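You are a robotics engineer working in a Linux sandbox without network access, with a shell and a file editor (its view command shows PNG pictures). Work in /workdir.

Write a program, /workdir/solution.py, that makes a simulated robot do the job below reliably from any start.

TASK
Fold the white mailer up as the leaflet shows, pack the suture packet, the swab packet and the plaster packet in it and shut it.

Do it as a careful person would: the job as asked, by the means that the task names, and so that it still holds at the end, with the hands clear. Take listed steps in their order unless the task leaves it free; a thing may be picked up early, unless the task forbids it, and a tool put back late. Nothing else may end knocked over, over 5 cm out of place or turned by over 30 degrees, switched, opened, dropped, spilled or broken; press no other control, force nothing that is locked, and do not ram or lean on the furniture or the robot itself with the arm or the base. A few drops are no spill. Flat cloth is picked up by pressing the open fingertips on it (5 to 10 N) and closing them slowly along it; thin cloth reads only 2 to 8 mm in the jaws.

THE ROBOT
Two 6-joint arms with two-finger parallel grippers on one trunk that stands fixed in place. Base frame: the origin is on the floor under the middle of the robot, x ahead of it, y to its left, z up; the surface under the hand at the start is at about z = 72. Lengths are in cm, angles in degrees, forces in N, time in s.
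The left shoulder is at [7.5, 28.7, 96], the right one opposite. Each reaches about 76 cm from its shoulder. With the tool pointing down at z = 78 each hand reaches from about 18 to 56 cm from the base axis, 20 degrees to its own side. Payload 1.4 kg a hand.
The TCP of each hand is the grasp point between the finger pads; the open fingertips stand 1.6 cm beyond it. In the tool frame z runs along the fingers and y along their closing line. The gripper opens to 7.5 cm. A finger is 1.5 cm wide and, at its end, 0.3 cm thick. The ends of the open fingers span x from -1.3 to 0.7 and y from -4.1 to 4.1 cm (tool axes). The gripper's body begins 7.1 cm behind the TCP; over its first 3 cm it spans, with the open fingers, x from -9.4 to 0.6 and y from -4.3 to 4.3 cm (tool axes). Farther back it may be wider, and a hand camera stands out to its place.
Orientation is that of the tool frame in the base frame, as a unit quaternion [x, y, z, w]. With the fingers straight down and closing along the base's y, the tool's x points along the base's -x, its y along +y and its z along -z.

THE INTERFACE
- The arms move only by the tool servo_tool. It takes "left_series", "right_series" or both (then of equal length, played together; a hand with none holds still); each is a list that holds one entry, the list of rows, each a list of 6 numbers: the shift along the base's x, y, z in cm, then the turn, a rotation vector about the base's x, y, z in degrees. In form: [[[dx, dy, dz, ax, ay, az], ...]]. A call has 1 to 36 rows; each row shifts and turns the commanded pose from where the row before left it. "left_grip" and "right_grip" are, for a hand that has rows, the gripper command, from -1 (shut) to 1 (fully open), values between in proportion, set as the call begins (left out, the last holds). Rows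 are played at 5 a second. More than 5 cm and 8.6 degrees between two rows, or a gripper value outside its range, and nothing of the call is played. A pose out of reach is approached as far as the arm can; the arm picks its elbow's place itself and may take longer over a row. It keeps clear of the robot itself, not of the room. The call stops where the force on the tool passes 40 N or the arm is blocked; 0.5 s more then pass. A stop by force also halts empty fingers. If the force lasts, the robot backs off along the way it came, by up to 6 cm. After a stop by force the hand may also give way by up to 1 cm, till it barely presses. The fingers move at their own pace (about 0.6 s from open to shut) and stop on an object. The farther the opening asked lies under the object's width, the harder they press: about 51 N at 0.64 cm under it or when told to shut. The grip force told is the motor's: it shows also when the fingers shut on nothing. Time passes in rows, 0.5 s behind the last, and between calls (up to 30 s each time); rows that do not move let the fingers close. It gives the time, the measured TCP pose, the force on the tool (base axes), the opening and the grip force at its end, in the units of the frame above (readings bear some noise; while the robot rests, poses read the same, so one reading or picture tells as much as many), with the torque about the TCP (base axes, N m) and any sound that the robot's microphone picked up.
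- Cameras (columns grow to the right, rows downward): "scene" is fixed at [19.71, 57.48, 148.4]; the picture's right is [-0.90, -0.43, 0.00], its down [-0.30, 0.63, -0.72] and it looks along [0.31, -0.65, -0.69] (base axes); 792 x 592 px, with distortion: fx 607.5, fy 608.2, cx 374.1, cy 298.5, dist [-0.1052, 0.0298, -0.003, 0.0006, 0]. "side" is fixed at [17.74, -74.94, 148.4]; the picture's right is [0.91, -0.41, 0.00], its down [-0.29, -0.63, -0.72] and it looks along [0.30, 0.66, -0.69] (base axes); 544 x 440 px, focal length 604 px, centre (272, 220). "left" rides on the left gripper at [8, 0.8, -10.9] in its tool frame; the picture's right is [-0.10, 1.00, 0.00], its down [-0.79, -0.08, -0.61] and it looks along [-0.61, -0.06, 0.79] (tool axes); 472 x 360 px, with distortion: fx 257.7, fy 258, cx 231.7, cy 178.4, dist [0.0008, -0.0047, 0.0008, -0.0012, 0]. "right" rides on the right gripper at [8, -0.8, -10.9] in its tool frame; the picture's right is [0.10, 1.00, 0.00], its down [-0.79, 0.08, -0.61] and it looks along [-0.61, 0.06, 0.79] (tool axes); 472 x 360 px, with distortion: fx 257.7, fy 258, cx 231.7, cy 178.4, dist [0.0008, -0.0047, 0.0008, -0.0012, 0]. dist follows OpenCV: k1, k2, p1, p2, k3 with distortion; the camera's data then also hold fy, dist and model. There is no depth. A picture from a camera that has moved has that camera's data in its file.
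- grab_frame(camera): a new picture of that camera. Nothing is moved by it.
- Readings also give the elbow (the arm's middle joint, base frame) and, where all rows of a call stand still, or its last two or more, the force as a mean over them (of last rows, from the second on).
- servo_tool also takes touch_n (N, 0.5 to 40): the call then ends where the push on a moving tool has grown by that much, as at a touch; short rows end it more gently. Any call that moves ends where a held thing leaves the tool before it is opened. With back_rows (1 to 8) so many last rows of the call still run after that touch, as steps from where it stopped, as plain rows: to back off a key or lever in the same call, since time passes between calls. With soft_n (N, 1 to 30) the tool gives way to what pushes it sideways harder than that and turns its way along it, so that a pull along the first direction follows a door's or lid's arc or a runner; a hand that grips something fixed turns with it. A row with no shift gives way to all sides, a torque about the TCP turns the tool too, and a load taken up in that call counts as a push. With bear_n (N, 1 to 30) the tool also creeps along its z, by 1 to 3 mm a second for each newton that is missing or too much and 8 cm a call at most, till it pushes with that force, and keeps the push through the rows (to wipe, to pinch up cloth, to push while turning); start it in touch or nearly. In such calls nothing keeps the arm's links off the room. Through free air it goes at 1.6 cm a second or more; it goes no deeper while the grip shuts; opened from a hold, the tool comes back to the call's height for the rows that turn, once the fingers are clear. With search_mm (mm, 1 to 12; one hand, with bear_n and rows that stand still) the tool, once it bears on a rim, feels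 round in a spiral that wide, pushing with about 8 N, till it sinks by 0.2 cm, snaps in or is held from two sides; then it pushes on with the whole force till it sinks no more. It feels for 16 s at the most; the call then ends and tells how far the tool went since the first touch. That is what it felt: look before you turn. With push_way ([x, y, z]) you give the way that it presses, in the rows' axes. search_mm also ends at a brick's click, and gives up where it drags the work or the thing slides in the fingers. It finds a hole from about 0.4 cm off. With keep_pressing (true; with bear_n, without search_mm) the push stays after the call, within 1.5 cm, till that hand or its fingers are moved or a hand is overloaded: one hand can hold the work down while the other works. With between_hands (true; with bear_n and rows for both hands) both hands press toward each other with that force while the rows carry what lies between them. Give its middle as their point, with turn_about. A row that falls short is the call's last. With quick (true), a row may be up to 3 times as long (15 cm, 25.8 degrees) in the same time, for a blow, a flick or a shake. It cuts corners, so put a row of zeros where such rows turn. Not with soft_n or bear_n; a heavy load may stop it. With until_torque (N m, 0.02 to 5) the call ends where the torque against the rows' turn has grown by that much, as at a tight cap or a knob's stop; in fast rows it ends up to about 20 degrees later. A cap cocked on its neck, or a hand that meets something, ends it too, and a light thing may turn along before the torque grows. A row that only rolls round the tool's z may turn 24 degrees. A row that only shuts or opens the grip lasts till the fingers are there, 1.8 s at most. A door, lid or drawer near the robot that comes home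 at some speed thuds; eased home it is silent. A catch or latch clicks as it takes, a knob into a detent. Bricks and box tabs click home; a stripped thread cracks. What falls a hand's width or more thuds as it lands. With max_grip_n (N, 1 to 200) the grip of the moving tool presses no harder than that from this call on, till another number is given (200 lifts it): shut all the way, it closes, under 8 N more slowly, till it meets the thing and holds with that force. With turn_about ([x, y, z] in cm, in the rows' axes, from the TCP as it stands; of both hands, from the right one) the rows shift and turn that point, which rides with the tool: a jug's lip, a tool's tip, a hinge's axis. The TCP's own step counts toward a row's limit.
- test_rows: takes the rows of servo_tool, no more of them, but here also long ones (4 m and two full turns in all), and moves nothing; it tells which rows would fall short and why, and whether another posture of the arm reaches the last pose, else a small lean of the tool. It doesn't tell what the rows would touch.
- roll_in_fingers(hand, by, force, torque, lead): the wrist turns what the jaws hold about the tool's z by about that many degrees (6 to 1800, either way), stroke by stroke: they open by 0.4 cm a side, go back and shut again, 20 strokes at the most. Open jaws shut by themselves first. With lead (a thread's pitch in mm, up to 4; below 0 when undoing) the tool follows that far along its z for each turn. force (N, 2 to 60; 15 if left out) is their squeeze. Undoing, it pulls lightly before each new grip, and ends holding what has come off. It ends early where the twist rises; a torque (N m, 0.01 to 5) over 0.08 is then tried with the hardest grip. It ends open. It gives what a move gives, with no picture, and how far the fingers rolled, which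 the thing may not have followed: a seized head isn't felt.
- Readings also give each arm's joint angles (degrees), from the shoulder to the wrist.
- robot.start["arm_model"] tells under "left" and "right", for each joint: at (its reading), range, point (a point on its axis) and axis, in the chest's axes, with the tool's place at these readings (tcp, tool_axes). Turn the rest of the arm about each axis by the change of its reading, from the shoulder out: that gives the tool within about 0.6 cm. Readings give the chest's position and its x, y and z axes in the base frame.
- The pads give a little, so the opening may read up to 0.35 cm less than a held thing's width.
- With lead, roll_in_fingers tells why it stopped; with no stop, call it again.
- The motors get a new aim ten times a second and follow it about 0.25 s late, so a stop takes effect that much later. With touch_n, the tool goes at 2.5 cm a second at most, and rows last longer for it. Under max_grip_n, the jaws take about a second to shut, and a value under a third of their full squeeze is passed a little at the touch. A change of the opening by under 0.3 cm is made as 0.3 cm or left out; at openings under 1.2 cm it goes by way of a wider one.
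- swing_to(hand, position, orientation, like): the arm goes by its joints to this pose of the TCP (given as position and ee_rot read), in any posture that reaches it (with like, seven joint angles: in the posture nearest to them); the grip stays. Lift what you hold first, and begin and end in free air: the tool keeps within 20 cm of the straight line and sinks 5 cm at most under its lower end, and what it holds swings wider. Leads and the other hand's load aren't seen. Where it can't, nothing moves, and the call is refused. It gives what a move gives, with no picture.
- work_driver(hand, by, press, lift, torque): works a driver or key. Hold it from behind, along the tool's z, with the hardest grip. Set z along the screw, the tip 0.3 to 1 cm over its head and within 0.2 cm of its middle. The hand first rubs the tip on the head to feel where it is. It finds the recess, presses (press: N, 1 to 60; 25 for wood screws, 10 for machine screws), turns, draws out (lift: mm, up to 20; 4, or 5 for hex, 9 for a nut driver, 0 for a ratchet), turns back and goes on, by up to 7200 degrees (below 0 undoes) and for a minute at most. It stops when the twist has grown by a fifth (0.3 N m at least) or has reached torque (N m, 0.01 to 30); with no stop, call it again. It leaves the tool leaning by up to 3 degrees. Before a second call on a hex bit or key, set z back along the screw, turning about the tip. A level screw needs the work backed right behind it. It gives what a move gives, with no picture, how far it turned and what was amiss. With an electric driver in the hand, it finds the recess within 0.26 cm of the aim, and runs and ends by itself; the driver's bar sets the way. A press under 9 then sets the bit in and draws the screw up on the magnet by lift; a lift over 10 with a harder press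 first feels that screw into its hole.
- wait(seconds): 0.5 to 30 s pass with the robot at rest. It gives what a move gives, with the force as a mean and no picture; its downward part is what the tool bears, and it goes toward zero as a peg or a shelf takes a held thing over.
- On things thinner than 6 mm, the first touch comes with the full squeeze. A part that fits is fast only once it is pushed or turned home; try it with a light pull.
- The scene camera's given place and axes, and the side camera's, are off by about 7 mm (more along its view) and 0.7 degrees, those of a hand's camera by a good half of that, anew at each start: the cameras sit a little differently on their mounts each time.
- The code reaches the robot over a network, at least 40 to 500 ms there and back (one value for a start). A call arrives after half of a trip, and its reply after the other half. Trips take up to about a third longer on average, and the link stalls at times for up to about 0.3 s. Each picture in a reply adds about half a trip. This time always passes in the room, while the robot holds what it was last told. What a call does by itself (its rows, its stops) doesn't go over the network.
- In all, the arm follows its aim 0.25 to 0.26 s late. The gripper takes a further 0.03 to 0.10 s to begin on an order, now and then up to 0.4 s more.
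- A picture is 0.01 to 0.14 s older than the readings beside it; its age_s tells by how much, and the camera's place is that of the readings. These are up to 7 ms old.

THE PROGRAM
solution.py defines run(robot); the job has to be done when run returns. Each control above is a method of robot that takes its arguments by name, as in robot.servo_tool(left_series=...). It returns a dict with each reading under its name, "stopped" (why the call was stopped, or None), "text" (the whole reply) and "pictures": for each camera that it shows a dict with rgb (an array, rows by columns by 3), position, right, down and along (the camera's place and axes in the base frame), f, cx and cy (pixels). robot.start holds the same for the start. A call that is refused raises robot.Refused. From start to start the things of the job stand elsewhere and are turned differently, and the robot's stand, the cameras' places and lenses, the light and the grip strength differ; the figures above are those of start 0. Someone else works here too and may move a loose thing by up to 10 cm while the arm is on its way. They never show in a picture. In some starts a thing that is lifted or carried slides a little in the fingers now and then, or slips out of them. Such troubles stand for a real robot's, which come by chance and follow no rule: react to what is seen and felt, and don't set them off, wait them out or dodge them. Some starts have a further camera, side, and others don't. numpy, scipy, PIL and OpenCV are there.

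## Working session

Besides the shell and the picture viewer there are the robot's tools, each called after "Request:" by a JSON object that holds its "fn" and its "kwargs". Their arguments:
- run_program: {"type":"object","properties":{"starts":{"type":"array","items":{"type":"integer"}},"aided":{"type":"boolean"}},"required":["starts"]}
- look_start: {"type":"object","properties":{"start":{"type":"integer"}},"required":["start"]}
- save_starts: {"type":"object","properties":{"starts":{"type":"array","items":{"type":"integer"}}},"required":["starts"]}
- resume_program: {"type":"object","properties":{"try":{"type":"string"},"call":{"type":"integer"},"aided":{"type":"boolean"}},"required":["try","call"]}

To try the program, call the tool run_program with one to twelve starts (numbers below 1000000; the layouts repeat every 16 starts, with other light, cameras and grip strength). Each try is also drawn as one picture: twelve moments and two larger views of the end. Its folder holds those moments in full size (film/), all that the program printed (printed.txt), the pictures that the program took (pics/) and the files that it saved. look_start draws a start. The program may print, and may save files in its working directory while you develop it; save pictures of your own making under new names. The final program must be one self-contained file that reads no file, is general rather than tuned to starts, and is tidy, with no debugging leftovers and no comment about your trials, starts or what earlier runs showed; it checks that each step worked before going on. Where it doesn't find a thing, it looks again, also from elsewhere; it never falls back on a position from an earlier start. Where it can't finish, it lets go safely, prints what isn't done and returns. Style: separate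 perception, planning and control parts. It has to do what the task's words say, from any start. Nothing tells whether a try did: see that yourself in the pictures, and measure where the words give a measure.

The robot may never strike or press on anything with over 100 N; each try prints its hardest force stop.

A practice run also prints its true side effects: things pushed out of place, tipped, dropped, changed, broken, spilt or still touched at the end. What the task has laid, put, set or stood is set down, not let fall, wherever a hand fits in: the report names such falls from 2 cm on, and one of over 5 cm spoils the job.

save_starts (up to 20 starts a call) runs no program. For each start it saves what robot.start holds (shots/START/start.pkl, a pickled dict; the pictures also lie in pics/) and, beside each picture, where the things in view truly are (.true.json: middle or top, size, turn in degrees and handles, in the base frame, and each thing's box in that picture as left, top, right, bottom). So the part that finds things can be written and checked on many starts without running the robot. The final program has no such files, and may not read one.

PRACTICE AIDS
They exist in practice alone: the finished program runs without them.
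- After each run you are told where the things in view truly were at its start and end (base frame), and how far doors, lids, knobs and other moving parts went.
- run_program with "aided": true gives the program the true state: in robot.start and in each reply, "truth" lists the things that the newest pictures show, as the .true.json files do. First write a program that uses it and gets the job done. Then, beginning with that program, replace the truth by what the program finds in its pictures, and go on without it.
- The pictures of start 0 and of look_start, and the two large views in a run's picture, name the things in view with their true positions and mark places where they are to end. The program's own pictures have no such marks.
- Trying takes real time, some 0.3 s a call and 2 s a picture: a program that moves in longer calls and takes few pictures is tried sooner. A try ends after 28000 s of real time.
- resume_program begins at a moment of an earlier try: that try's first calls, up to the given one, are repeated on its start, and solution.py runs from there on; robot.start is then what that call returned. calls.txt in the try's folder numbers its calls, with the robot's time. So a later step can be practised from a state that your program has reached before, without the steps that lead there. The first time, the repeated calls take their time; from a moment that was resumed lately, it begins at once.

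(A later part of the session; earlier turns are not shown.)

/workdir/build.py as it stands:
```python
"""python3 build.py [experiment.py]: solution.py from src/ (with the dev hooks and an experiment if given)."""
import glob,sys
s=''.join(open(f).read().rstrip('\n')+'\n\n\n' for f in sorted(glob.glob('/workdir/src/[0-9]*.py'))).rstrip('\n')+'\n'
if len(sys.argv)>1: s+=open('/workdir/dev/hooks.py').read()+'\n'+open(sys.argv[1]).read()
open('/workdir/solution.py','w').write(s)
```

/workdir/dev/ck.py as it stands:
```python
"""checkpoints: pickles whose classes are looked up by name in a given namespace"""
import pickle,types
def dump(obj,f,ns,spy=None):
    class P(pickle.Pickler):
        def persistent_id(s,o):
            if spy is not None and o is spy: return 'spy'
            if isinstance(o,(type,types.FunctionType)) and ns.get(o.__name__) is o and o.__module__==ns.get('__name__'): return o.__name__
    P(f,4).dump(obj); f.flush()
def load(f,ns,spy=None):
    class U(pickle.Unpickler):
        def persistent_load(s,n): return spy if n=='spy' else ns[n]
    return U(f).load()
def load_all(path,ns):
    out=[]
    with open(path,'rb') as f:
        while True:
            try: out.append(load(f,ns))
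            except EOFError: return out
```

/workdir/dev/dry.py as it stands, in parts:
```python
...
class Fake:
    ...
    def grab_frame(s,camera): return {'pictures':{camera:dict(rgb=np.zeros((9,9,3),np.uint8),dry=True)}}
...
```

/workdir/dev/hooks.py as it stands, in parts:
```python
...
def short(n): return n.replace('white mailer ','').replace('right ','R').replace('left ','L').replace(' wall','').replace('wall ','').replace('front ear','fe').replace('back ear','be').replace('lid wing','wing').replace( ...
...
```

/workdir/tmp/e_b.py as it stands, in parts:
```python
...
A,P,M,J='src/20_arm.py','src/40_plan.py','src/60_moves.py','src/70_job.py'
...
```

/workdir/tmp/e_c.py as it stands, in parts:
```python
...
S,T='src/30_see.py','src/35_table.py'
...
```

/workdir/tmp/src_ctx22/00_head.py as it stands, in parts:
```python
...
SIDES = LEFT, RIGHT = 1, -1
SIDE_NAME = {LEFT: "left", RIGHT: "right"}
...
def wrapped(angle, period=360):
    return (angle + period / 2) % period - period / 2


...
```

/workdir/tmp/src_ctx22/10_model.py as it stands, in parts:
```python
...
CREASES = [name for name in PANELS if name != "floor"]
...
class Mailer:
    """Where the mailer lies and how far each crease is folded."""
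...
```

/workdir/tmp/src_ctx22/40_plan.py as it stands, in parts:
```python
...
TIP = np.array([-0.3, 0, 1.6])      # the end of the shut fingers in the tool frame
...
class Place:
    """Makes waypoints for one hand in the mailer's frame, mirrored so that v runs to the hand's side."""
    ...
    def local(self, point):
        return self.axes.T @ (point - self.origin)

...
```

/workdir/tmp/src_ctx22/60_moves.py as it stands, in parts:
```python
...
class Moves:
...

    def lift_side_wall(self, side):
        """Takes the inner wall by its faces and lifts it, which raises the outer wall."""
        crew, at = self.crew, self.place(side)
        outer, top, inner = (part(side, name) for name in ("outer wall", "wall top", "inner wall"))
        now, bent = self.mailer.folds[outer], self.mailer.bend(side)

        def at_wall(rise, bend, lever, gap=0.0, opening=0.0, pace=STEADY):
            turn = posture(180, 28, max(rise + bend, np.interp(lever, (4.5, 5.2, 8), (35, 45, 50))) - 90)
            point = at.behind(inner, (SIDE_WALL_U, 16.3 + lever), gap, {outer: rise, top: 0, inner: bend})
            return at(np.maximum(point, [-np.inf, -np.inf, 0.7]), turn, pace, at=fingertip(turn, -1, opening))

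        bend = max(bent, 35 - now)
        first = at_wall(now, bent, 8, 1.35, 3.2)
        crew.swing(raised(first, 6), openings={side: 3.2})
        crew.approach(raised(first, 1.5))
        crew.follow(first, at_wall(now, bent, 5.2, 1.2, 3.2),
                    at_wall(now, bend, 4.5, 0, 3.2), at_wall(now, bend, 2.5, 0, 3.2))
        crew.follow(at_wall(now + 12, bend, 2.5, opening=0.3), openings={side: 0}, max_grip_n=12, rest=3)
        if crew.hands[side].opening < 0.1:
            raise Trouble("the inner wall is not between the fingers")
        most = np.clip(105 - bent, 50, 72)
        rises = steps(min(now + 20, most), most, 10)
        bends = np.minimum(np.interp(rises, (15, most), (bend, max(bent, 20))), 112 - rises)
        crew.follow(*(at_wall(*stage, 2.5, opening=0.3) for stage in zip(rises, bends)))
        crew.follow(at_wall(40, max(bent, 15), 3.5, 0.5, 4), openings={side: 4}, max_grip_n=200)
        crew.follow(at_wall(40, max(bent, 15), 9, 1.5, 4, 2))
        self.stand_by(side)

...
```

Request:
{"fn": "run_program", "kwargs": {"starts": [139,136], "aided": true}}

```text
start 139: the program ran to its end; ended at 1189 s after 500 calls; force stops 0; side effects: none; picture: runs/062_start139/film.png
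truly, at the start (base frame, cm): white mailer middle [44.1, -11.8, 72.1], turned -88.0 degrees; suture packet middle [49.0, 23.5, 72.8], turned 33.0 degrees; white mailer inside top [44.5, -11.8, 72.3], turned -88.0 degrees; swab packet middle [56.5, 11.1, 72.8], turned 153.0 degrees; plaster packet middle [56.6, -41.6, 72.8], turned 8.0 degrees; white mailer front wall middle [35.6, -12.0, 72.1], turned to -0.0 degrees (shut 90.0, open 0.0); white mailer right front ear middle [36.0, -23.4, 72.1], turned to -0.0 degrees (shut 90.0, open 0.0); white mailer right outer wall middle [44.5, -24.3, 72.1], turned to -0.0 degrees (shut 90.0, open 0.0); white mailer right wall top middle [44.6, -27.8, 72.1], turned to 0.0 degrees (shut 90.0, open 0.0); white mailer right inner wall middle [44.7, -31.2, 72.1], turned to 0.0 degrees (shut 90.0, open 0.0); white mailer left front ear middle [35.4, -0.7, 72.1], turned to -0.0 degrees (shut 90.0, open 0.0); white mailer back wall middle [52.7, -11.5, 72.1], turned to -0.0 degrees (shut 90.0, open 0.0); white mailer right back ear middle [52.8, -22.9, 72.1], turned to 0.0 degrees (shut 90.0, open 0.0); suture hank middle [43.8, 42.1, 75.7], turned -90.0 degrees; suture hank middle [43.8, 45.1, 75.7], turned -90.0 degrees; white mailer left outer wall middle [43.7, 0.7, 72.1], turned to -0.0 degrees (shut 90.0, open 0.0)
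truly, at the end (base frame, cm): white mailer middle [42.1, -0.3, 72.1], turned -91.0 degrees; white mailer inside top [42.5, -0.3, 72.3], turned -91.0 degrees; swab packet middle [43.5, -0.1, 74.7], turned 89.0 degrees; plaster packet middle [43.2, -1.0, 76.3], turned 90.0 degrees; suture hank middle [43.8, 36.1, 75.7], turned -90.0 degrees; suture hank middle [43.8, 39.1, 75.7], turned -90.0 degrees; suture hank middle [43.8, 45.1, 75.7], turned -90.0 degrees; hank block middle [43.8, 43.5, 73.4], turned -90.0 degrees; white mailer right wall top middle [42.0, -9.3, 78.4], turned to 92.1 degrees (shut 90.0, open 0.0); white mailer left wall top middle [42.2, 8.7, 78.5], turned to 80.4 degrees (shut 90.0, open 0.0); white mailer right front ear middle [38.9, -9.3, 75.2], turned to 89.5 degrees (shut 90.0, open 0.0); white mailer right outer wall middle [42.0, -9.7, 75.3], turned to 89.6 degrees (shut 90.0, open 0.0); white mailer left front ear middle [39.1, 8.7, 75.2], turned to 89.5 degrees (shut 90.0, open 0.0); white mailer right inner wall middle [42.0, -9.0, 75.3], turned to 87.2 degrees (shut 90.0, open 0.0); white mailer right lid wing middle [42.1, -8.4, 75.9], turned to 92.4 degrees (shut 90.0, open 0.0); white mailer left outer wall middle [42.2, 9.0, 75.3], turned to 89.6 degrees (shut 90.0, open 0.0)
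truly, parts that move: white mailer front wall turns from 90 (shut) to 0 (open) degrees: -0 at the start, -0 to 132.9 on the way, 89.2 at the end; white mailer right front ear turns from 90 (shut) to 0 (open) degrees: -0 at the start, -0 to 164.1 on the way, 89.5 at the end; white mailer right outer wall turns from 90 (shut) to 0 (open) degrees: -0 at the start, -3.4 to 90.4 on the way, 89.6 at the end; white mailer right wall top turns from 90 (shut) to 0 (open) degrees: 0 at the start, -5.2 to 98.1 on the way, 92.1 at the end; white mailer right inner wall turns from 90 (shut) to 0 (open) degrees: 0 at the start, 0 to 110.4 on the way, 87.2 at the end; white mailer left front ear turns from 90 (shut) to 0 (open) degrees: -0 at the start, -0 to 158 on the way, 89.5 at the end; white mailer back wall turns from 90 (shut) to 0 (open) degrees: -0 at the start, -0.1 to 141.9 on the way, 91.1 at the end; white mailer right back ear turns from 90 (shut) to 0 (open) degrees: 0 at the start, -10 to 146.3 on the way, 89.5 at the end
folding a wing in: a hand fell short in row 1 (row 1: the arm can't take that pose from this posture; short by 0.0 cm and 3.0 degrees)
DONE

start 136: the program ran to its end; ended at 1250 s after 530 calls; force stops 0; side effects: none; picture: runs/062_start136/film.png
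truly, at the start (base frame, cm): white mailer middle [42.1, -14.9, 72.1], turned -74.0 degrees; suture packet middle [33.6, 25.2, 72.8], turned -100.0 degrees; white mailer inside top [42.5, -14.8, 72.3], turned -74.0 degrees; swab packet middle [52.8, 10.4, 72.8], turned -84.0 degrees; plaster packet middle [39.6, -47.2, 72.8], turned 67.0 degrees; white mailer left inner wall middle [36.8, 3.7, 72.1], turned to -0.0 degrees (shut 90.0, open 0.0); white mailer left front ear middle [30.9, -6.3, 72.1], turned to -0.0 degrees (shut 90.0, open 0.0); white mailer left wall top middle [37.7, 0.4, 72.1], turned to -0.0 degrees (shut 90.0, open 0.0); white mailer left outer wall middle [38.7, -2.9, 72.1], turned to -0.0 degrees (shut 90.0, open 0.0); white mailer front wall middle [33.9, -17.3, 72.1], turned to 0.0 degrees (shut 90.0, open 0.0); white mailer right front ear middle [37.2, -28.2, 72.1], turned to -0.0 degrees (shut 90.0, open 0.0); white mailer left back ear middle [47.1, -1.7, 72.2], turned to 0.0 degrees (shut 90.0, open 0.0); white mailer right outer wall middle [45.6, -27.0, 72.1], turned to -0.0 degrees (shut 90.0, open 0.0); white mailer right wall top middle [46.5, -30.3, 72.1], turned to -0.0 degrees (shut 90.0, open 0.0); white mailer back wall middle [50.4, -12.6, 72.2], turned to 0.0 degrees (shut 90.0, open 0.0); white mailer right inner wall middle [47.5, -33.6, 72.1], turned to -0.0 degrees (shut 90.0, open 0.0)
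truly, at the end (base frame, cm): white mailer middle [41.4, 1.1, 72.1], turned -94.0 degrees; suture packet middle [43.4, 0.7, 73.1], turned -94.0 degrees; white mailer inside top [41.8, 1.0, 72.3], turned -94.0 degrees; swab packet middle [42.9, 0.9, 74.7], turned -94.0 degrees; plaster packet middle [42.6, 0.6, 76.3], turned 86.0 degrees; hank block middle [28.8, 48.5, 73.4], turned -90.0 degrees; suture hank middle [28.8, 53.1, 75.7], turned -90.0 degrees; suture hank middle [28.8, 56.1, 75.7], turned -90.0 degrees; domed lid middle [43.3, 50.0, 75.5], turned -90.0 degrees; white mailer left wall top middle [42.0, 10.1, 78.5], turned to 81.2 degrees (shut 90.0, open 0.0); white mailer left front ear middle [39.0, 10.3, 75.2], turned to 89.5 degrees (shut 90.0, open 0.0); white mailer right wall top middle [40.8, -7.9, 78.4], turned to 93.3 degrees (shut 90.0, open 0.0); white mailer left outer wall middle [42.0, 10.4, 75.3], turned to 89.6 degrees (shut 90.0, open 0.0); white mailer left inner wall middle [42.0, 9.7, 75.5], turned to 98.1 degrees (shut 90.0, open 0.0); white mailer left lid wing middle [42.1, 9.1, 75.9], turned to 92.3 degrees (shut 90.0, open 0.0); white mailer right front ear middle [37.7, -7.7, 75.2], turned to 89.5 degrees (shut 90.0, open 0.0)
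truly, parts that move: white mailer left inner wall turns from 90 (shut) to 0 (open) degrees: -0 at the start, -0 to 108.1 on the way, 98.1 at the end; white mailer left front ear turns from 90 (shut) to 0 (open) degrees: -0 at the start, -2.3 to 157.7 on the way, 89.5 at the end; white mailer left wall top turns from 90 (shut) to 0 (open) degrees: -0 at the start, -5.3 to 98.3 on the way, 81.2 at the end; white mailer left outer wall turns from 90 (shut) to 0 (open) degrees: -0 at the start, -1.7 to 90.4 on the way, 89.6 at the end; white mailer front wall turns from 90 (shut) to 0 (open) degrees: 0 at the start, 0 to 135.7 on the way, 89.2 at the end; white mailer right front ear turns from 90 (shut) to 0 (open) degrees: -0 at the start, -2.4 to 161.8 on the way, 89.5 at the end; white mailer left back ear turns from 90 (shut) to 0 (open) degrees: 0 at the start, -11.3 to 140.7 on the way, 89.5 at the end; white mailer right outer wall turns from 90 (shut) to 0 (open) degrees: -0 at the start, -2.9 to 90.4 on the way, 89.6 at the end
DONE
```

```bash
cd /workdir && grep -n "MARK lock\|MARK rais" runs/062_start139/log.txt | tail -5; a=$(grep "MARK locking" runs/062_start139/log.txt | head -1 | cut -d' ' -f1); awk -v a=$a '$1>=a+22 && $1<=a+62' runs/062_start139/log.txt | sed 's/follow<//; s/_side_wall//g' | cut -c1-150; awk '$1>=275{printf "%d:%.1f ", $1, $2-p} {p=$2}' runs/061_start139/calls.txt
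```

```text
208:182 MARK raising the back wall
289:251 MARK locking a side wall
290:251 MARK raising a side wall
358:315 MARK locking a side wall
359:315 MARK raising a side wall
273 t673 draw_front_wall box 42.6 -1.7 1 | front=78 | l [-4.4  9.1  6.2] F[ 2  0 -7] op6.1
274 t675 draw_front_wall box 42.6 -1.7 1 | front=92 | l [-3.   9.   5.9] F[  0   2 -14] op6.0
275 t678 unpin box 42.6 -1.7 0 |  | r [ 0.2  4.3 12.1] F[1 0 2] op0.0
276 t681 swing<stand_by box 42.6 -1.7 0 |  | r [-2.7 21.4 18.1] F[-3  0 -1] op7.5
277 t685 swing<push_along box 42.5 -1.7 0 |  | r [10.4 21.1 15.7] F[ 4  1 -1] op0.0
278 t692 push_along box 42.5 -1.7 0 | back=72 | r [13.   6.2 16.2] F[ 0 -1  2] op0.0
279 t695 push_along box 42.5 -1.7 0 | back=88 | r [ 6.7  6.3 17.7] F[1 0 3] op0.0
280 t697 hold_ears box 42.4 -1.7 0 | Lfe=82 Lwing=-8 | l [-0.3  9.1  6. ] F[  2  -1 -20] op6.0
281 t700 push_along box 42.3 -1.7 0 | Lwing=-3 | r [11.4 17.  17.4] F[7 2 0] op0.0
282 t705 swing<stand_by box 42.3 -1.7 0 |  | r [-2.2 20.9 18.2] F[-5  0 -1] op7.5
283 t0 look<survey box 42.3 -1.7 0 | 
283 SEEN 1v 1.0s 0.72/343 d 0.04 0.01 -0.7  
284 t712 swing<roll box 42.3 -1.7 -1 |  | r [-1.3 23.5 11.2] F[-4 -1  2] op0.0
285 t713 approach box 42.3 -1.7 -1 | Rout=25 | r [-1.6 23.6  2.5] F[-1  0 -2] op0.0
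286 t718 roll box 42.3 -1.7 -1 | Rbe=85 Rout=53 | r [-1.2 14.5  7.8] F[-3 -1  3] op0.0
287 t721 roll box 42.3 -1.7 0 | Rbe=90 Rout=90 Rtop=11 Rin=40 | r [-1.5  9.6  5.7] F[ 6 -9 -7] op3.2 g1
288 t723 press_ridge box 42.3 -1.7 0 | Rtop=19 Rin=101 | r [-1.5  9.5  3.8] F[  3  -1 -13] op3.3 g5
289 t724 press_ridge box 42.3 -1.7 0 | Rout=87 Rtop=75 Rin=66 | r [-2.1  9.4  3.1] F[  1  -4 -25] op3.5 g13
290 t726 press_ridge box 42.3 -1.7 0 | Rtop=86 Rin=58 | r [-1.9  9.3  3.7] F[  0  -1 -22] op2.8 g10
291 t728 press_ridge box 42.3 -1.7 0 | Rout=89 Rtop=98 | r [-1.9  9.3  3.9] F[  1  -1 -20] op2.3 g14
292 t730 press_ridge box 42.3 -1.7 0 |  | r [-1.3  9.6  3.9] F[ 4 -4 -8] op2.3 g9
293 t732 press_ridge box 42.3 -1.7 0 | Rtop=77 Rin=70 | r [-2.   9.7  2.6] F[0 1 2] op3.2
294 t734 seat box 42.3 -1.7 0 | Rin=80 | r [-1.1  8.   2. ] F[ 3 -2 -2] op3.2
295 t735 stroke box 42.3 -1.7 0 | Rin=93 | r [-1.1  8.6  1.9] F[-1  2 -3] op1.9 g4
296 t737 stroke box 42.3 -1.7 0 | Rtop=70 Rin=104 | r [-1.2  8.8  1.9] F[ 2  1 -2] op1.4 g5 stopped:stopped in row 2 (right hand): the held thing left
297 t738 stroke box 42.3 -1.7 0 |  | r [-1.2  8.9  1.9] F[-2  2  1] op1.4 g5
298 t739 grip<stroke box 42.3 -1.5 -1 | front=90 Rin=110 | r [-1.   9.2  1.9] F[-2  2 -1] op0.9 g7
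299 t740 stroke box 42.3 -1.5 -1 | Rin=107 | r [-1.1  9.1  1.9] F[-2  2  1] op1.5
300 t742 grip<stroke box 42.3 -1.5 -1 |  | r [-1.1  9.2  1.9] F[-1  2  0] op0.9 g25
301 t744 stroke box 42.3 -1.5 -1 | Rtop=75 Rin=104 | r [-1.1  9.1  1.9] F[-1  1  1] op1.5
302 t746 grip<stroke box 42.3 -1.5 -1 |  | r [-1.1  9.1  1.8] F[-3  2  1] op0.9 g8
303 t747 stroke box 42.2 -1.6 -1 | Rtop=82 Rin=99 | r [-1.4  9.1  0.8] F[ -1   2 -17] op0.9 g13 heard:click, click
304 t749 stroke box 42.2 -1.6 -1 |  | r [-1.3  9.1  0.9] F[  3  -1 -10] op0.9 g14
305 t750 seat box 41.9 -1.5 -2 |  | r [-0.6  8.9  3. ] F[-2 -1  3] op3.5
306 t751 seat box 41.9 -1.5 -2 |  | r [-0.8  8.5  3. ] F[ 2 -1  1] op5.5
307 t753 seat box 41.9 -1.5 -2 |  | r [-0.8  8.5  3. ] F[ 0 -2  0] op7.5
308 t756 seat box 41.9 -1.5 -2 | lid=-1 | r [-0.7 14.3 14.3] F[-3  2  0] op7.5
309 t760 swing<stand_by box 41.9 -1.5 -2 |  | r [ 0.9 23.3 20.9] F[5 1 2] op7.5
310 t763 lift_off_ears box 42.0 -1.5 -2 | Lfe=78 | l [-0.3  9.   8.4] F[1 0 2] op6.1
311 t764 let_go_of_ears box 42.0 -1.5 -2 |  | l [-2.4 13.8 10.5] F[-3  0  2] op6.1
312 t769 swing<let_go_of_ears box 42.0 -1.5 -2 |  | l [-4.4 18.6 15.7] F[ 0 -1  2] op6.1
313 t772 swing<stand_by box 42.0 -1.5 -2 |  | l [-3.6 20.8 17.7] F[ 1 -1  2] op7.5
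275:0.1 276:5.9 277:1.9 278:4.8 279:3.5 280:1.6 281:1.5 282:2.1 283:1.2 284:1.5 285:2.9 286:0.8 287:1.2 288:1.6 289:3.2 290:1.4 291:1.3 292:1.4 293:0.9 294:1.9 295:1.2 296:1.8 297:2.2 298:1.7 299:1.2 300:1.0 301:1.9 302:1.0 303:1.8 304:2.3 305:1.6 306:0.8 307:0.8 308:1.1 309:1.8 310:1.8 311:3.7 312:2.6 313:1.9 314:5.0 315:3.0 316:1.2 317:1.3 318:0.1 319:0.1 320:23.9 321:0.1 322:1.7 323:0.1 324:2.4 325:34.2 
```

```bash
cd /workdir && cat > dev/probe.py <<'EOF'
def run(robot):
    s=robot.start; T={t['name']:t for t in s.get('truth') or []}
    print({k:v for k,v in s.items() if k in('stopped','heard')})
    for c in('scene','left','right'): T.update({t['name']:t for t in robot.grab_frame(camera=c).get('truth') or []})
    m=T['white mailer']; M=Mailer(*m['centre'][:2],wrapped(m['yaw']+90)); print('box',M.pose,'tilt',m['tilt'],*[f"{short(n)}={T['white mailer '+n]['now']:.0f}" for n in CREASES if 'white mailer '+n in T])
    for side in SIDES:
        h=SIDE_NAME[side]; P=Place(M,side); R=Rotation.from_quat(s[h+'_ee_rot']).as_matrix()
        print(h,P.local(s[h+'_position']+R@TIP),'z',np.round(P.axes.T@R[:,2],2),'F',P.axes.T@-np.array(s[h+'_wrist_force']),'op',s[h+'_opening'],'g',s[h+'_grasp_force'])
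EOF
python3 build.py dev/probe.py
```

```text
(no output)
```

Request:
{"fn": "resume_program", "kwargs": {"try": "061_start139", "call": 306, "aided": true}}

```text
start 139: the program ran to its end; ended at 769 s after 3 calls; force stops 1, the hardest at 40 N; side effects: kit box right side is still touched; kit box right inner is still touched; picture: runs/063_start139/film.png
truly, at the start (base frame, cm): white mailer middle [44.1, -11.8, 72.1], turned -88.0 degrees; suture packet middle [49.0, 23.5, 72.8], turned 33.0 degrees; white mailer inside top [44.5, -11.8, 72.3], turned -88.0 degrees; swab packet middle [56.5, 11.1, 72.8], turned 153.0 degrees; plaster packet middle [56.6, -41.6, 72.8], turned 8.0 degrees; white mailer front wall middle [35.6, -12.0, 72.1], turned to -0.0 degrees (shut 90.0, open 0.0); white mailer right front ear middle [36.0, -23.4, 72.1], turned to -0.0 degrees (shut 90.0, open 0.0); white mailer right outer wall middle [44.5, -24.3, 72.1], turned to -0.0 degrees (shut 90.0, open 0.0); white mailer right wall top middle [44.6, -27.8, 72.1], turned to 0.0 degrees (shut 90.0, open 0.0); white mailer right inner wall middle [44.7, -31.2, 72.1], turned to 0.0 degrees (shut 90.0, open 0.0); white mailer left front ear middle [35.4, -0.7, 72.1], turned to -0.0 degrees (shut 90.0, open 0.0); white mailer back wall middle [52.7, -11.5, 72.1], turned to -0.0 degrees (shut 90.0, open 0.0); white mailer right back ear middle [52.8, -22.9, 72.1], turned to 0.0 degrees (shut 90.0, open 0.0); suture hank middle [43.8, 42.1, 75.7], turned -90.0 degrees; suture hank middle [43.8, 45.1, 75.7], turned -90.0 degrees; white mailer left outer wall middle [43.7, 0.7, 72.1], turned to -0.0 degrees (shut 90.0, open 0.0)
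truly, at the end (base frame, cm): white mailer middle [41.7, -0.4, 72.2], turned -93.0 degrees; suture packet middle [55.1, 28.2, 72.8], turned 0.0 degrees; white mailer inside top [42.1, -0.4, 72.3], turned -93.0 degrees; swab packet middle [60.3, 35.5, 72.8], turned -179.0 degrees; plaster packet middle [56.6, -41.6, 72.8], turned 8.0 degrees; white mailer right front ear middle [37.8, -9.1, 75.4], turned to 89.8 degrees (shut 90.0, open 0.0); white mailer right outer wall middle [41.1, -9.7, 75.3], turned to 90.3 degrees (shut 90.0, open 0.0); white mailer right inner wall middle [41.2, -8.8, 75.8], turned to 120.0 degrees (shut 90.0, open 0.0); white mailer left back ear middle [45.8, 9.1, 75.4], turned to 71.9 degrees (shut 90.0, open 0.0); white mailer right wall top middle [41.2, -9.4, 78.7], turned to 54.4 degrees (shut 90.0, open 0.0); white mailer right back ear middle [44.6, -9.5, 75.4], turned to 89.8 degrees (shut 90.0, open 0.0); white mailer left front ear middle [38.8, 9.3, 75.4], turned to 77.4 degrees (shut 90.0, open 0.0); white mailer left lid wing middle [49.3, 9.7, 83.6], turned to -1.5 degrees (shut 90.0, open 0.0); white mailer left outer wall middle [42.4, 12.1, 72.2], turned to 0.2 degrees (shut 90.0, open 0.0); white mailer front wall middle [35.9, 0.0, 75.3], turned to 83.0 degrees (shut 90.0, open 0.0); white mailer back wall middle [47.5, -0.7, 75.3], turned to 83.0 degrees (shut 90.0, open 0.0)
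truly, parts that move: white mailer front wall turns from 90 (shut) to 0 (open) degrees: -0 at the start, -0 to 135.2 on the way, 83 at the end; white mailer right front ear turns from 90 (shut) to 0 (open) degrees: -0 at the start, -2.2 to 166.7 on the way, 89.8 at the end; white mailer right outer wall turns from 90 (shut) to 0 (open) degrees: -0 at the start, -2.6 to 90.4 on the way, 90.3 at the end; white mailer right wall top turns from 90 (shut) to 0 (open) degrees: 0 at the start, -5.4 to 61.1 on the way, 54.4 at the end; white mailer right inner wall turns from 90 (shut) to 0 (open) degrees: 0 at the start, 0 to 133.7 on the way, 120 at the end; white mailer left front ear turns from 90 (shut) to 0 (open) degrees: -0 at the start, -2.2 to 157.7 on the way, 77.4 at the end; white mailer back wall turns from 90 (shut) to 0 (open) degrees: -0 at the start, -0.4 to 142.4 on the way, 83 at the end; white mailer right back ear turns from 90 (shut) to 0 (open) degrees: 0 at the start, -10.7 to 147 on the way, 89.8 at the end
{'stopped': 'stopped in row 1 (right hand): the force on the tool passed its limit at 40 N (the readings are from after the stop); the commanded pose is now the measured one'}
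box [41.7 -0.4 -3. ] tilt 0 front=83 back=83 lid=-2 Lfe=77 Lbe=72 Lout=0 Lwing=-2 Rfe=90 Rbe=90 Rout=90 Rtop=54 Rin=120
left [1.6 6.9 6.5] z [ 0.  -0.8 -0.7] F [-0.4 -0.3  0.1] op 6.11 g 0.1
right [-1.3  8.5  1. ] z [ 0.5  0.  -0.9] F [ 0.4  1.  -2.9] op 2.65 g 0.2
```

Request:
{"fn": "resume_program", "kwargs": {"try": "061_start139", "call": 305, "aided": true}}

```text
start 139: the program ran to its end; ended at 768 s after 3 calls; force stops 0; side effects: kit box right side is still touched; kit box right inner is still touched; kit box left dust is still touched; picture: runs/064_start139/film.png
truly, at the start (base frame, cm): white mailer middle [44.1, -11.8, 72.1], turned -88.0 degrees; suture packet middle [49.0, 23.5, 72.8], turned 33.0 degrees; white mailer inside top [44.5, -11.8, 72.3], turned -88.0 degrees; swab packet middle [56.5, 11.1, 72.8], turned 153.0 degrees; plaster packet middle [56.6, -41.6, 72.8], turned 8.0 degrees; white mailer front wall middle [35.6, -12.0, 72.1], turned to -0.0 degrees (shut 90.0, open 0.0); white mailer right front ear middle [36.0, -23.4, 72.1], turned to -0.0 degrees (shut 90.0, open 0.0); white mailer right outer wall middle [44.5, -24.3, 72.1], turned to -0.0 degrees (shut 90.0, open 0.0); white mailer right wall top middle [44.6, -27.8, 72.1], turned to 0.0 degrees (shut 90.0, open 0.0); white mailer right inner wall middle [44.7, -31.2, 72.1], turned to 0.0 degrees (shut 90.0, open 0.0); white mailer left front ear middle [35.4, -0.7, 72.1], turned to -0.0 degrees (shut 90.0, open 0.0); white mailer back wall middle [52.7, -11.5, 72.1], turned to -0.0 degrees (shut 90.0, open 0.0); white mailer right back ear middle [52.8, -22.9, 72.1], turned to 0.0 degrees (shut 90.0, open 0.0); suture hank middle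 [43.8, 42.1, 75.7], turned -90.0 degrees; suture hank middle [43.8, 45.1, 75.7], turned -90.0 degrees; white mailer left outer wall middle [43.7, 0.7, 72.1], turned to -0.0 degrees (shut 90.0, open 0.0)
truly, at the end (base frame, cm): white mailer middle [41.5, 0.4, 72.1], turned -93.0 degrees; suture packet middle [55.1, 28.2, 72.8], turned 0.0 degrees; white mailer inside top [41.9, 0.3, 72.3], turned -93.0 degrees; swab packet middle [60.3, 35.5, 72.8], turned -179.0 degrees; plaster packet middle [56.6, -41.6, 72.8], turned 8.0 degrees; white mailer right front ear middle [37.7, -8.4, 75.4], turned to 89.9 degrees (shut 90.0, open 0.0); white mailer right outer wall middle [41.0, -8.9, 75.3], turned to 90.4 degrees (shut 90.0, open 0.0); white mailer right inner wall middle [41.0, -8.3, 75.7], turned to 118.7 degrees (shut 90.0, open 0.0); white mailer right wall top middle [41.0, -8.6, 78.6], turned to 61.0 degrees (shut 90.0, open 0.0); white mailer left back ear middle [45.5, 9.9, 75.4], turned to 71.9 degrees (shut 90.0, open 0.0); white mailer right back ear middle [44.4, -8.8, 75.4], turned to 89.9 degrees (shut 90.0, open 0.0); white mailer left front ear middle [38.6, 10.0, 75.4], turned to 77.4 degrees (shut 90.0, open 0.0); white mailer left lid wing middle [49.2, 10.5, 83.6], turned to -5.8 degrees (shut 90.0, open 0.0); white mailer left outer wall middle [42.2, 12.8, 72.2], turned to 0.7 degrees (shut 90.0, open 0.0); white mailer back wall middle [47.3, 0.0, 75.3], turned to 83.6 degrees (shut 90.0, open 0.0); white mailer front wall middle [35.8, 0.7, 75.3], turned to 83.5 degrees (shut 90.0, open 0.0)
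truly, parts that move: white mailer front wall turns from 90 (shut) to 0 (open) degrees: -0 at the start, -0 to 135.2 on the way, 83.5 at the end; white mailer right front ear turns from 90 (shut) to 0 (open) degrees: -0 at the start, -2.2 to 166.7 on the way, 89.9 at the end; white mailer right outer wall turns from 90 (shut) to 0 (open) degrees: -0 at the start, -2.6 to 90.4 on the way, 90.4 at the end; white mailer right wall top turns from 90 (shut) to 0 (open) degrees: 0 at the start, -5.4 to 61.1 on the way, 61 at the end; white mailer right inner wall turns from 90 (shut) to 0 (open) degrees: 0 at the start, 0 to 133.7 on the way, 118.7 at the end; white mailer left front ear turns from 90 (shut) to 0 (open) degrees: -0 at the start, -2.2 to 157.7 on the way, 77.4 at the end; white mailer back wall turns from 90 (shut) to 0 (open) degrees: -0 at the start, -0.4 to 142.4 on the way, 83.6 at the end; white mailer right back ear turns from 90 (shut) to 0 (open) degrees: 0 at the start, -10.7 to 147 on the way, 89.9 at the end
{'stopped': None}
box [41.5  0.4 -3. ] tilt 0 front=84 back=84 Lfe=77 Lbe=72 Lout=1 Lwing=-6 Rfe=90 Rbe=90 Rout=90 Rtop=61 Rin=119
left [1.8 6.1 6.5] z [ 0.  -0.8 -0.7] F [ 0.  -0.4 -0.2] op 6.11 g 0.1
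right [-1.2  8.8  0.9] z [ 0.5 -0.  -0.9] F [  4.4  -1.8 -13.7] op 0.88 g 16.8
```

Request:
{"fn": "resume_program", "kwargs": {"try": "061_start139", "call": 282, "aided": true}}

```text
start 139: the program ran to its end; ended at 731 s after 3 calls; force stops 0; side effects: kit box right side is still touched; kit box right inner is still touched; kit box left front ear is still touched; kit box left dust is still touched; kit box left back ear is still touched; picture: runs/065_start139/film.png
truly, at the start (base frame, cm): white mailer middle [44.1, -11.8, 72.1], turned -88.0 degrees; suture packet middle [49.0, 23.5, 72.8], turned 33.0 degrees; white mailer inside top [44.5, -11.8, 72.3], turned -88.0 degrees; swab packet middle [56.5, 11.1, 72.8], turned 153.0 degrees; plaster packet middle [56.6, -41.6, 72.8], turned 8.0 degrees; white mailer front wall middle [35.6, -12.0, 72.1], turned to -0.0 degrees (shut 90.0, open 0.0); white mailer right front ear middle [36.0, -23.4, 72.1], turned to -0.0 degrees (shut 90.0, open 0.0); white mailer right outer wall middle [44.5, -24.3, 72.1], turned to -0.0 degrees (shut 90.0, open 0.0); white mailer right wall top middle [44.6, -27.8, 72.1], turned to 0.0 degrees (shut 90.0, open 0.0); white mailer right inner wall middle [44.7, -31.2, 72.1], turned to 0.0 degrees (shut 90.0, open 0.0); white mailer left front ear middle [35.4, -0.7, 72.1], turned to -0.0 degrees (shut 90.0, open 0.0); white mailer back wall middle [52.7, -11.5, 72.1], turned to -0.0 degrees (shut 90.0, open 0.0); white mailer right back ear middle [52.8, -22.9, 72.1], turned to 0.0 degrees (shut 90.0, open 0.0); suture hank middle [43.8, 42.1, 75.7], turned -90.0 degrees; suture hank middle [43.8, 45.1, 75.7], turned -90.0 degrees; white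 mailer left outer wall middle [43.7, 0.7, 72.1], turned to -0.0 degrees (shut 90.0, open 0.0)
truly, at the end (base frame, cm): white mailer middle [42.8, 0.2, 72.1], turned -93.0 degrees; suture packet middle [55.1, 28.2, 72.8], turned 0.0 degrees; white mailer inside top [43.2, 0.2, 72.3], turned -93.0 degrees; swab packet middle [60.3, 35.5, 72.8], turned -179.0 degrees; plaster packet middle [56.6, -41.6, 72.8], turned 8.0 degrees; white mailer right wall top middle [42.2, -8.9, 78.8], turned to 15.5 degrees (shut 90.0, open 0.0); white mailer right outer wall middle [42.2, -9.1, 75.3], turned to 90.4 degrees (shut 90.0, open 0.0); white mailer right inner wall middle [42.4, -6.5, 77.1], turned to 114.4 degrees (shut 90.0, open 0.0); white mailer right front ear middle [39.3, -8.6, 75.1], turned to 90.0 degrees (shut 90.0, open 0.0); white mailer right back ear middle [45.3, -8.9, 75.2], turned to 90.0 degrees (shut 90.0, open 0.0); white mailer left back ear middle [46.6, 9.7, 75.2], turned to 74.1 degrees (shut 90.0, open 0.0); white mailer left front ear middle [40.4, 9.9, 75.1], turned to 78.0 degrees (shut 90.0, open 0.0); white mailer left lid wing middle [49.3, 10.4, 83.7], turned to -2.0 degrees (shut 90.0, open 0.0); white mailer left outer wall middle [43.6, 12.7, 72.2], turned to 0.4 degrees (shut 90.0, open 0.0); white mailer right lid wing middle [47.9, -10.6, 83.7], turned to 0.0 degrees (shut 90.0, open 0.0); white mailer back wall middle [48.3, -0.1, 75.3], turned to 88.6 degrees (shut 90.0, open 0.0)
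truly, parts that move: white mailer front wall turns from 90 (shut) to 0 (open) degrees: -0 at the start, -0 to 135.2 on the way, 92.4 at the end; white mailer right front ear turns from 90 (shut) to 0 (open) degrees: -0 at the start, -2.2 to 166.7 on the way, 90 at the end; white mailer right outer wall turns from 90 (shut) to 0 (open) degrees: -0 at the start, -2.6 to 90.4 on the way, 90.4 at the end; white mailer right wall top turns from 90 (shut) to 0 (open) degrees: 0 at the start, -5.4 to 18 on the way, 15.5 at the end; white mailer right inner wall turns from 90 (shut) to 0 (open) degrees: 0 at the start, 0 to 114.4 on the way, 114.4 at the end; white mailer left front ear turns from 90 (shut) to 0 (open) degrees: -0 at the start, -2.2 to 157.7 on the way, 78 at the end; white mailer back wall turns from 90 (shut) to 0 (open) degrees: -0 at the start, -0.4 to 142.4 on the way, 88.6 at the end; white mailer right back ear turns from 90 (shut) to 0 (open) degrees: 0 at the start, -10.7 to 147 on the way, 90 at the end
{'stopped': 'stopped in row 5 (right hand): the arm was blocked; the commanded pose is now the measured one'}
box [42.8  0.2 -3. ] tilt 0 back=89 Lfe=78 Lbe=74 Lout=0 Lwing=-2 Rfe=90 Rbe=90 Rout=90 Rtop=16 Rin=114 Rwing=0
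left [0.5 6.2 6.2] z [ 0.1 -0.8 -0.7] F [-0.1 -0.7 -2.5] op 6.11 g 0.1
right [-0.7  8.6  5.6] z [ 0.5 -0.7 -0.5] F [-0.3 -0.9 -2.8] op 2.81 g 4.8
```

Request:
{"fn": "resume_program", "kwargs": {"try": "061_start139", "call": 310, "aided": true}}

```text
start 139: the program ran to its end; ended at 774 s after 3 calls; force stops 1, the hardest at 40 N; side effects: kit box left dust is still touched; picture: runs/066_start139/film.png
truly, at the start (base frame, cm): white mailer middle [44.1, -11.8, 72.1], turned -88.0 degrees; suture packet middle [49.0, 23.5, 72.8], turned 33.0 degrees; white mailer inside top [44.5, -11.8, 72.3], turned -88.0 degrees; swab packet middle [56.5, 11.1, 72.8], turned 153.0 degrees; plaster packet middle [56.6, -41.6, 72.8], turned 8.0 degrees; white mailer front wall middle [35.6, -12.0, 72.1], turned to -0.0 degrees (shut 90.0, open 0.0); white mailer right front ear middle [36.0, -23.4, 72.1], turned to -0.0 degrees (shut 90.0, open 0.0); white mailer right outer wall middle [44.5, -24.3, 72.1], turned to -0.0 degrees (shut 90.0, open 0.0); white mailer right wall top middle [44.6, -27.8, 72.1], turned to 0.0 degrees (shut 90.0, open 0.0); white mailer right inner wall middle [44.7, -31.2, 72.1], turned to 0.0 degrees (shut 90.0, open 0.0); white mailer left front ear middle [35.4, -0.7, 72.1], turned to -0.0 degrees (shut 90.0, open 0.0); white mailer back wall middle [52.7, -11.5, 72.1], turned to -0.0 degrees (shut 90.0, open 0.0); white mailer right back ear middle [52.8, -22.9, 72.1], turned to 0.0 degrees (shut 90.0, open 0.0); suture hank middle [43.8, 42.1, 75.7], turned -90.0 degrees; suture hank middle [43.8, 45.1, 75.7], turned -90.0 degrees; white mailer left outer wall middle [43.7, 0.7, 72.1], turned to -0.0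 degrees (shut 90.0, open 0.0)
truly, at the end (base frame, cm): white mailer middle [37.8, 1.0, 73.6], turned -91.0 degrees; suture packet middle [55.1, 28.2, 72.8], turned 0.0 degrees; white mailer inside top [38.3, 1.0, 73.7], turned -91.0 degrees; swab packet middle [60.3, 35.5, 72.8], turned -179.0 degrees; plaster packet middle [56.6, -41.6, 72.8], turned 8.0 degrees; white mailer left back ear middle [43.3, 10.7, 75.9], turned to 69.2 degrees (shut 90.0, open 0.0); white mailer right inner wall middle [39.4, -9.3, 79.8], turned to 79.3 degrees (shut 90.0, open 0.0); white mailer left lid wing middle [50.4, 11.2, 81.3], turned to -1.5 degrees (shut 90.0, open 0.0); white mailer back wall middle [45.0, 0.9, 74.7], turned to 68.4 degrees (shut 90.0, open 0.0); white mailer left front ear middle [35.4, 10.6, 78.0], turned to 77.6 degrees (shut 90.0, open 0.0); white mailer right wall top middle [39.0, -12.3, 78.7], turned to 33.1 degrees (shut 90.0, open 0.0); white mailer right front ear middle [35.0, -8.0, 77.9], turned to 88.4 degrees (shut 90.0, open 0.0); white mailer lid middle [50.1, 0.7, 81.3], turned to -1.2 degrees (shut 90.0, open 0.0); white mailer left outer wall middle [38.2, 13.5, 73.7], turned to 0.8 degrees (shut 90.0, open 0.0); white mailer right outer wall middle [38.3, -10.3, 76.0], turned to 51.9 degrees (shut 90.0, open 0.0); white mailer left wall top middle [38.2, 17.0, 73.7], turned to -0.9 degrees (shut 90.0, open 0.0)
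truly, parts that move: white mailer front wall turns from 90 (shut) to 0 (open) degrees: -0 at the start, -0 to 83 on the way, 82.3 at the end; white mailer right front ear turns from 90 (shut) to 0 (open) degrees: -0 at the start, -0 to 89.9 on the way, 88.4 at the end; white mailer right outer wall turns from 90 (shut) to 0 (open) degrees: -0 at the start, -0 to 90.3 on the way, 51.9 at the end; white mailer right wall top turns from 90 (shut) to 0 (open) degrees: 0 at the start, 0 to 56.9 on the way, 33.1 at the end; white mailer right inner wall turns from 90 (shut) to 0 (open) degrees: 0 at the start, 0 to 120 on the way, 79.3 at the end; white mailer left front ear turns from 90 (shut) to 0 (open) degrees: -0 at the start, -0 to 78.8 on the way, 77.6 at the end; white mailer back wall turns from 90 (shut) to 0 (open) degrees: -0 at the start, -0 to 83.2 on the way, 68.4 at the end; white mailer right back ear turns from 90 (shut) to 0 (open) degrees: 0 at the start, 0 to 89.9 on the way, 84.5 at the end
{'stopped': None}
box [37.8  1.  -1. ] tilt 16 back=68 lid=-1 Lfe=78 Lbe=69 Lout=1 Ltop=-1 Lwing=-2 Rfe=88 Rbe=84 Rout=52 Rtop=33 Rin=79
left [5.7 5.5 6.6] z [ 0.  -0.8 -0.7] F [-0.2 -0.3 -0.1] op 6.11 g 0.1
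right [ 0.8  9.5 14.2] z [ 0.5  0.  -0.9] F [ 0.6 -0.2  2.5] op 3.98 g 0.5
```

```bash
cd /workdir && tail -3 solution.py | cut -c1-80
```

```text
    for side in SIDES:
        h=SIDE_NAME[side]; P=Place(M,side); R=Rotation.from_quat(s[h+'_ee_rot'])
        print(h,P.local(s[h+'_position']+R@TIP),'z',np.round(P.axes.T@R[:,2],2),
```

Request:
{"fn": "resume_program", "kwargs": {"try": "061_start139", "call": 283, "aided": true}}

```text
start 139: the program ran to its end; ended at 732 s after 3 calls; force stops 0; side effects: kit box right side is still touched; kit box right inner is still touched; kit box left front ear is still touched; kit box left dust is still touched; kit box left back ear is still touched; picture: runs/067_start139/film.png
truly, at the start (base frame, cm): white mailer middle [44.1, -11.8, 72.1], turned -88.0 degrees; suture packet middle [49.0, 23.5, 72.8], turned 33.0 degrees; white mailer inside top [44.5, -11.8, 72.3], turned -88.0 degrees; swab packet middle [56.5, 11.1, 72.8], turned 153.0 degrees; plaster packet middle [56.6, -41.6, 72.8], turned 8.0 degrees; white mailer front wall middle [35.6, -12.0, 72.1], turned to -0.0 degrees (shut 90.0, open 0.0); white mailer right front ear middle [36.0, -23.4, 72.1], turned to -0.0 degrees (shut 90.0, open 0.0); white mailer right outer wall middle [44.5, -24.3, 72.1], turned to -0.0 degrees (shut 90.0, open 0.0); white mailer right wall top middle [44.6, -27.8, 72.1], turned to 0.0 degrees (shut 90.0, open 0.0); white mailer right inner wall middle [44.7, -31.2, 72.1], turned to 0.0 degrees (shut 90.0, open 0.0); white mailer left front ear middle [35.4, -0.7, 72.1], turned to -0.0 degrees (shut 90.0, open 0.0); white mailer back wall middle [52.7, -11.5, 72.1], turned to -0.0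 degrees (shut 90.0, open 0.0); white mailer right back ear middle [52.8, -22.9, 72.1], turned to 0.0 degrees (shut 90.0, open 0.0); suture hank middle [43.8, 42.1, 75.7], turned -90.0 degrees; suture hank middle [43.8, 45.1, 75.7], turned -90.0 degrees; white mailer left outer wall middle [43.7, 0.7, 72.1], turned to -0.0 degrees (shut 90.0, open 0.0)
truly, at the end (base frame, cm): white mailer middle [42.8, 0.2, 72.1], turned -93.0 degrees; suture packet middle [55.1, 28.2, 72.8], turned 0.0 degrees; white mailer inside top [43.2, 0.2, 72.3], turned -93.0 degrees; swab packet middle [60.3, 35.5, 72.8], turned -179.0 degrees; plaster packet middle [56.6, -41.6, 72.8], turned 8.0 degrees; white mailer right wall top middle [42.2, -9.0, 78.8], turned to 14.6 degrees (shut 90.0, open 0.0); white mailer right outer wall middle [42.2, -9.1, 75.3], turned to 90.3 degrees (shut 90.0, open 0.0); white mailer right inner wall middle [42.4, -6.5, 77.1], turned to 114.9 degrees (shut 90.0, open 0.0); white mailer right front ear middle [39.3, -8.6, 75.1], turned to 89.8 degrees (shut 90.0, open 0.0); white mailer left back ear middle [46.6, 9.7, 75.2], turned to 73.9 degrees (shut 90.0, open 0.0); white mailer left front ear middle [40.4, 9.9, 75.1], turned to 76.9 degrees (shut 90.0, open 0.0); white mailer left lid wing middle [49.3, 10.4, 83.7], turned to -2.4 degrees (shut 90.0, open 0.0); white mailer left outer wall middle [43.6, 12.7, 72.2], turned to 0.4 degrees (shut 90.0, open 0.0); white mailer right lid wing middle [47.9, -10.6, 83.7], turned to 0.0 degrees (shut 90.0, open 0.0); white mailer back wall middle [48.3, -0.1, 75.3], turned to 88.8 degrees (shut 90.0, open 0.0); white mailer lid middle [48.5, -0.1, 83.7], turned to -1.0 degrees (shut 90.0, open 0.0)
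truly, parts that move: white mailer front wall turns from 90 (shut) to 0 (open) degrees: -0 at the start, -0 to 91.6 on the way, 91.6 at the end; white mailer right front ear turns from 90 (shut) to 0 (open) degrees: -0 at the start, -0 to 89.8 on the way, 89.8 at the end; white mailer right outer wall turns from 90 (shut) to 0 (open) degrees: -0 at the start, -0 to 90.4 on the way, 90.3 at the end; white mailer right wall top turns from 90 (shut) to 0 (open) degrees: 0 at the start, 0 to 16 on the way, 14.6 at the end; white mailer right inner wall turns from 90 (shut) to 0 (open) degrees: 0 at the start, 0 to 114.9 on the way, 114.9 at the end; white mailer left front ear turns from 90 (shut) to 0 (open) degrees: -0 at the start, -0 to 78 on the way, 76.9 at the end; white mailer back wall turns from 90 (shut) to 0 (open) degrees: -0 at the start, -0 to 88.8 on the way, 88.8 at the end; white mailer right back ear turns from 90 (shut) to 0 (open) degrees: 0 at the start, 0 to 0 on the way, 0 at the end
{'stopped': None}
box [42.8  0.2 -3. ] tilt 0 front=92 back=89 lid=-1 Lfe=77 Lbe=74 Lout=0 Lwing=-2 Rout=90 Rtop=15 Rin=115 Rwing=0
left [0.2 6.3 5.7] z [ 0.  -0.7 -0.7] F [  1.1  -0.1 -20.3] op 6.06 g 0.1
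right [-0.6  8.6  5.7] z [ 0.5 -0.7 -0.5] F [-0.9 -1.  -2.3] op 2.78 g 4.1
```

Request:
{"fn": "resume_program", "kwargs": {"try": "061_start139", "call": 287, "aided": true}}

```text
start 139: the program ran to its end; ended at 739 s after 3 calls; force stops 0; side effects: kit box right side is still touched; kit box right inner is still touched; kit box left front ear is still touched; kit box left back ear is still touched; picture: runs/068_start139/film.png
truly, at the start (base frame, cm): white mailer middle [44.1, -11.8, 72.1], turned -88.0 degrees; suture packet middle [49.0, 23.5, 72.8], turned 33.0 degrees; white mailer inside top [44.5, -11.8, 72.3], turned -88.0 degrees; swab packet middle [56.5, 11.1, 72.8], turned 153.0 degrees; plaster packet middle [56.6, -41.6, 72.8], turned 8.0 degrees; white mailer front wall middle [35.6, -12.0, 72.1], turned to -0.0 degrees (shut 90.0, open 0.0); white mailer right front ear middle [36.0, -23.4, 72.1], turned to -0.0 degrees (shut 90.0, open 0.0); white mailer right outer wall middle [44.5, -24.3, 72.1], turned to -0.0 degrees (shut 90.0, open 0.0); white mailer right wall top middle [44.6, -27.8, 72.1], turned to 0.0 degrees (shut 90.0, open 0.0); white mailer right inner wall middle [44.7, -31.2, 72.1], turned to 0.0 degrees (shut 90.0, open 0.0); white mailer left front ear middle [35.4, -0.7, 72.1], turned to -0.0 degrees (shut 90.0, open 0.0); white mailer back wall middle [52.7, -11.5, 72.1], turned to -0.0 degrees (shut 90.0, open 0.0); white mailer right back ear middle [52.8, -22.9, 72.1], turned to 0.0 degrees (shut 90.0, open 0.0); suture hank middle [43.8, 42.1, 75.7], turned -90.0 degrees; suture hank middle [43.8, 45.1, 75.7], turned -90.0 degrees; white mailer left outer wall middle [43.7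, 0.7, 72.1], turned to -0.0 degrees (shut 90.0, open 0.0)
truly, at the end (base frame, cm): white mailer middle [43.0, 0.4, 72.1], turned -93.0 degrees; suture packet middle [55.1, 28.2, 72.8], turned 0.0 degrees; white mailer inside top [43.4, 0.4, 72.3], turned -93.0 degrees; swab packet middle [60.3, 35.5, 72.8], turned -179.0 degrees; plaster packet middle [56.6, -41.6, 72.8], turned 8.0 degrees; white mailer right wall top middle [42.5, -8.9, 78.8], turned to 10.1 degrees (shut 90.0, open 0.0); white mailer right inner wall middle [42.6, -6.9, 76.7], turned to 132.8 degrees (shut 90.0, open 0.0); white mailer right outer wall middle [42.5, -8.9, 75.3], turned to 89.3 degrees (shut 90.0, open 0.0); white mailer right front ear middle [39.5, -8.4, 75.1], turned to 89.5 degrees (shut 90.0, open 0.0); white mailer left back ear middle [46.8, 9.8, 75.3], turned to 75.6 degrees (shut 90.0, open 0.0); white mailer left front ear middle [40.5, 10.1, 75.1], turned to 77.4 degrees (shut 90.0, open 0.0); white mailer left lid wing middle [49.7, 10.6, 83.7], turned to -1.4 degrees (shut 90.0, open 0.0); white mailer left outer wall middle [43.7, 12.9, 72.2], turned to 0.3 degrees (shut 90.0, open 0.0); white mailer right lid wing middle [48.5, -10.4, 83.7], turned to 0.0 degrees (shut 90.0, open 0.0); white mailer back wall middle [48.6, 0.1, 75.3], turned to 87.1 degrees (shut 90.0, open 0.0); white mailer front wall middle [37.6, 0.8, 75.3], turned to 90.5 degrees (shut 90.0, open 0.0)
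truly, parts that move: white mailer front wall turns from 90 (shut) to 0 (open) degrees: -0 at the start, -0 to 91.6 on the way, 90.5 at the end; white mailer right front ear turns from 90 (shut) to 0 (open) degrees: -0 at the start, -0 to 89.5 on the way, 89.5 at the end; white mailer right outer wall turns from 90 (shut) to 0 (open) degrees: -0 at the start, -0 to 90.4 on the way, 89.3 at the end; white mailer right wall top turns from 90 (shut) to 0 (open) degrees: 0 at the start, 0 to 16 on the way, 10.1 at the end; white mailer right inner wall turns from 90 (shut) to 0 (open) degrees: 0 at the start, 0 to 132.8 on the way, 132.8 at the end; white mailer left front ear turns from 90 (shut) to 0 (open) degrees: -0 at the start, -0 to 78 on the way, 77.4 at the end; white mailer back wall turns from 90 (shut) to 0 (open) degrees: -0 at the start, -0 to 88.8 on the way, 87.1 at the end; white mailer right back ear turns from 90 (shut) to 0 (open) degrees: 0 at the start, 0 to 0 on the way, 0 at the end
{'stopped': None}
box [43.   0.4 -3. ] tilt 0 front=90 back=87 lid=-1 Lfe=77 Lbe=76 Lout=0 Lwing=-1 Rfe=90 Rout=89 Rtop=10 Rin=133 Rwing=0
left [0.3 6.1 6.3] z [ 0.1 -0.8 -0.7] F [-0.7 -0.5 -1.1] op 6.11 g 0.1
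right [-0.8  8.5  5.3] z [ 0.5 -0.6 -0.7] F [  2.4  -5.7 -10.6] op 2.31 g 9.1
```

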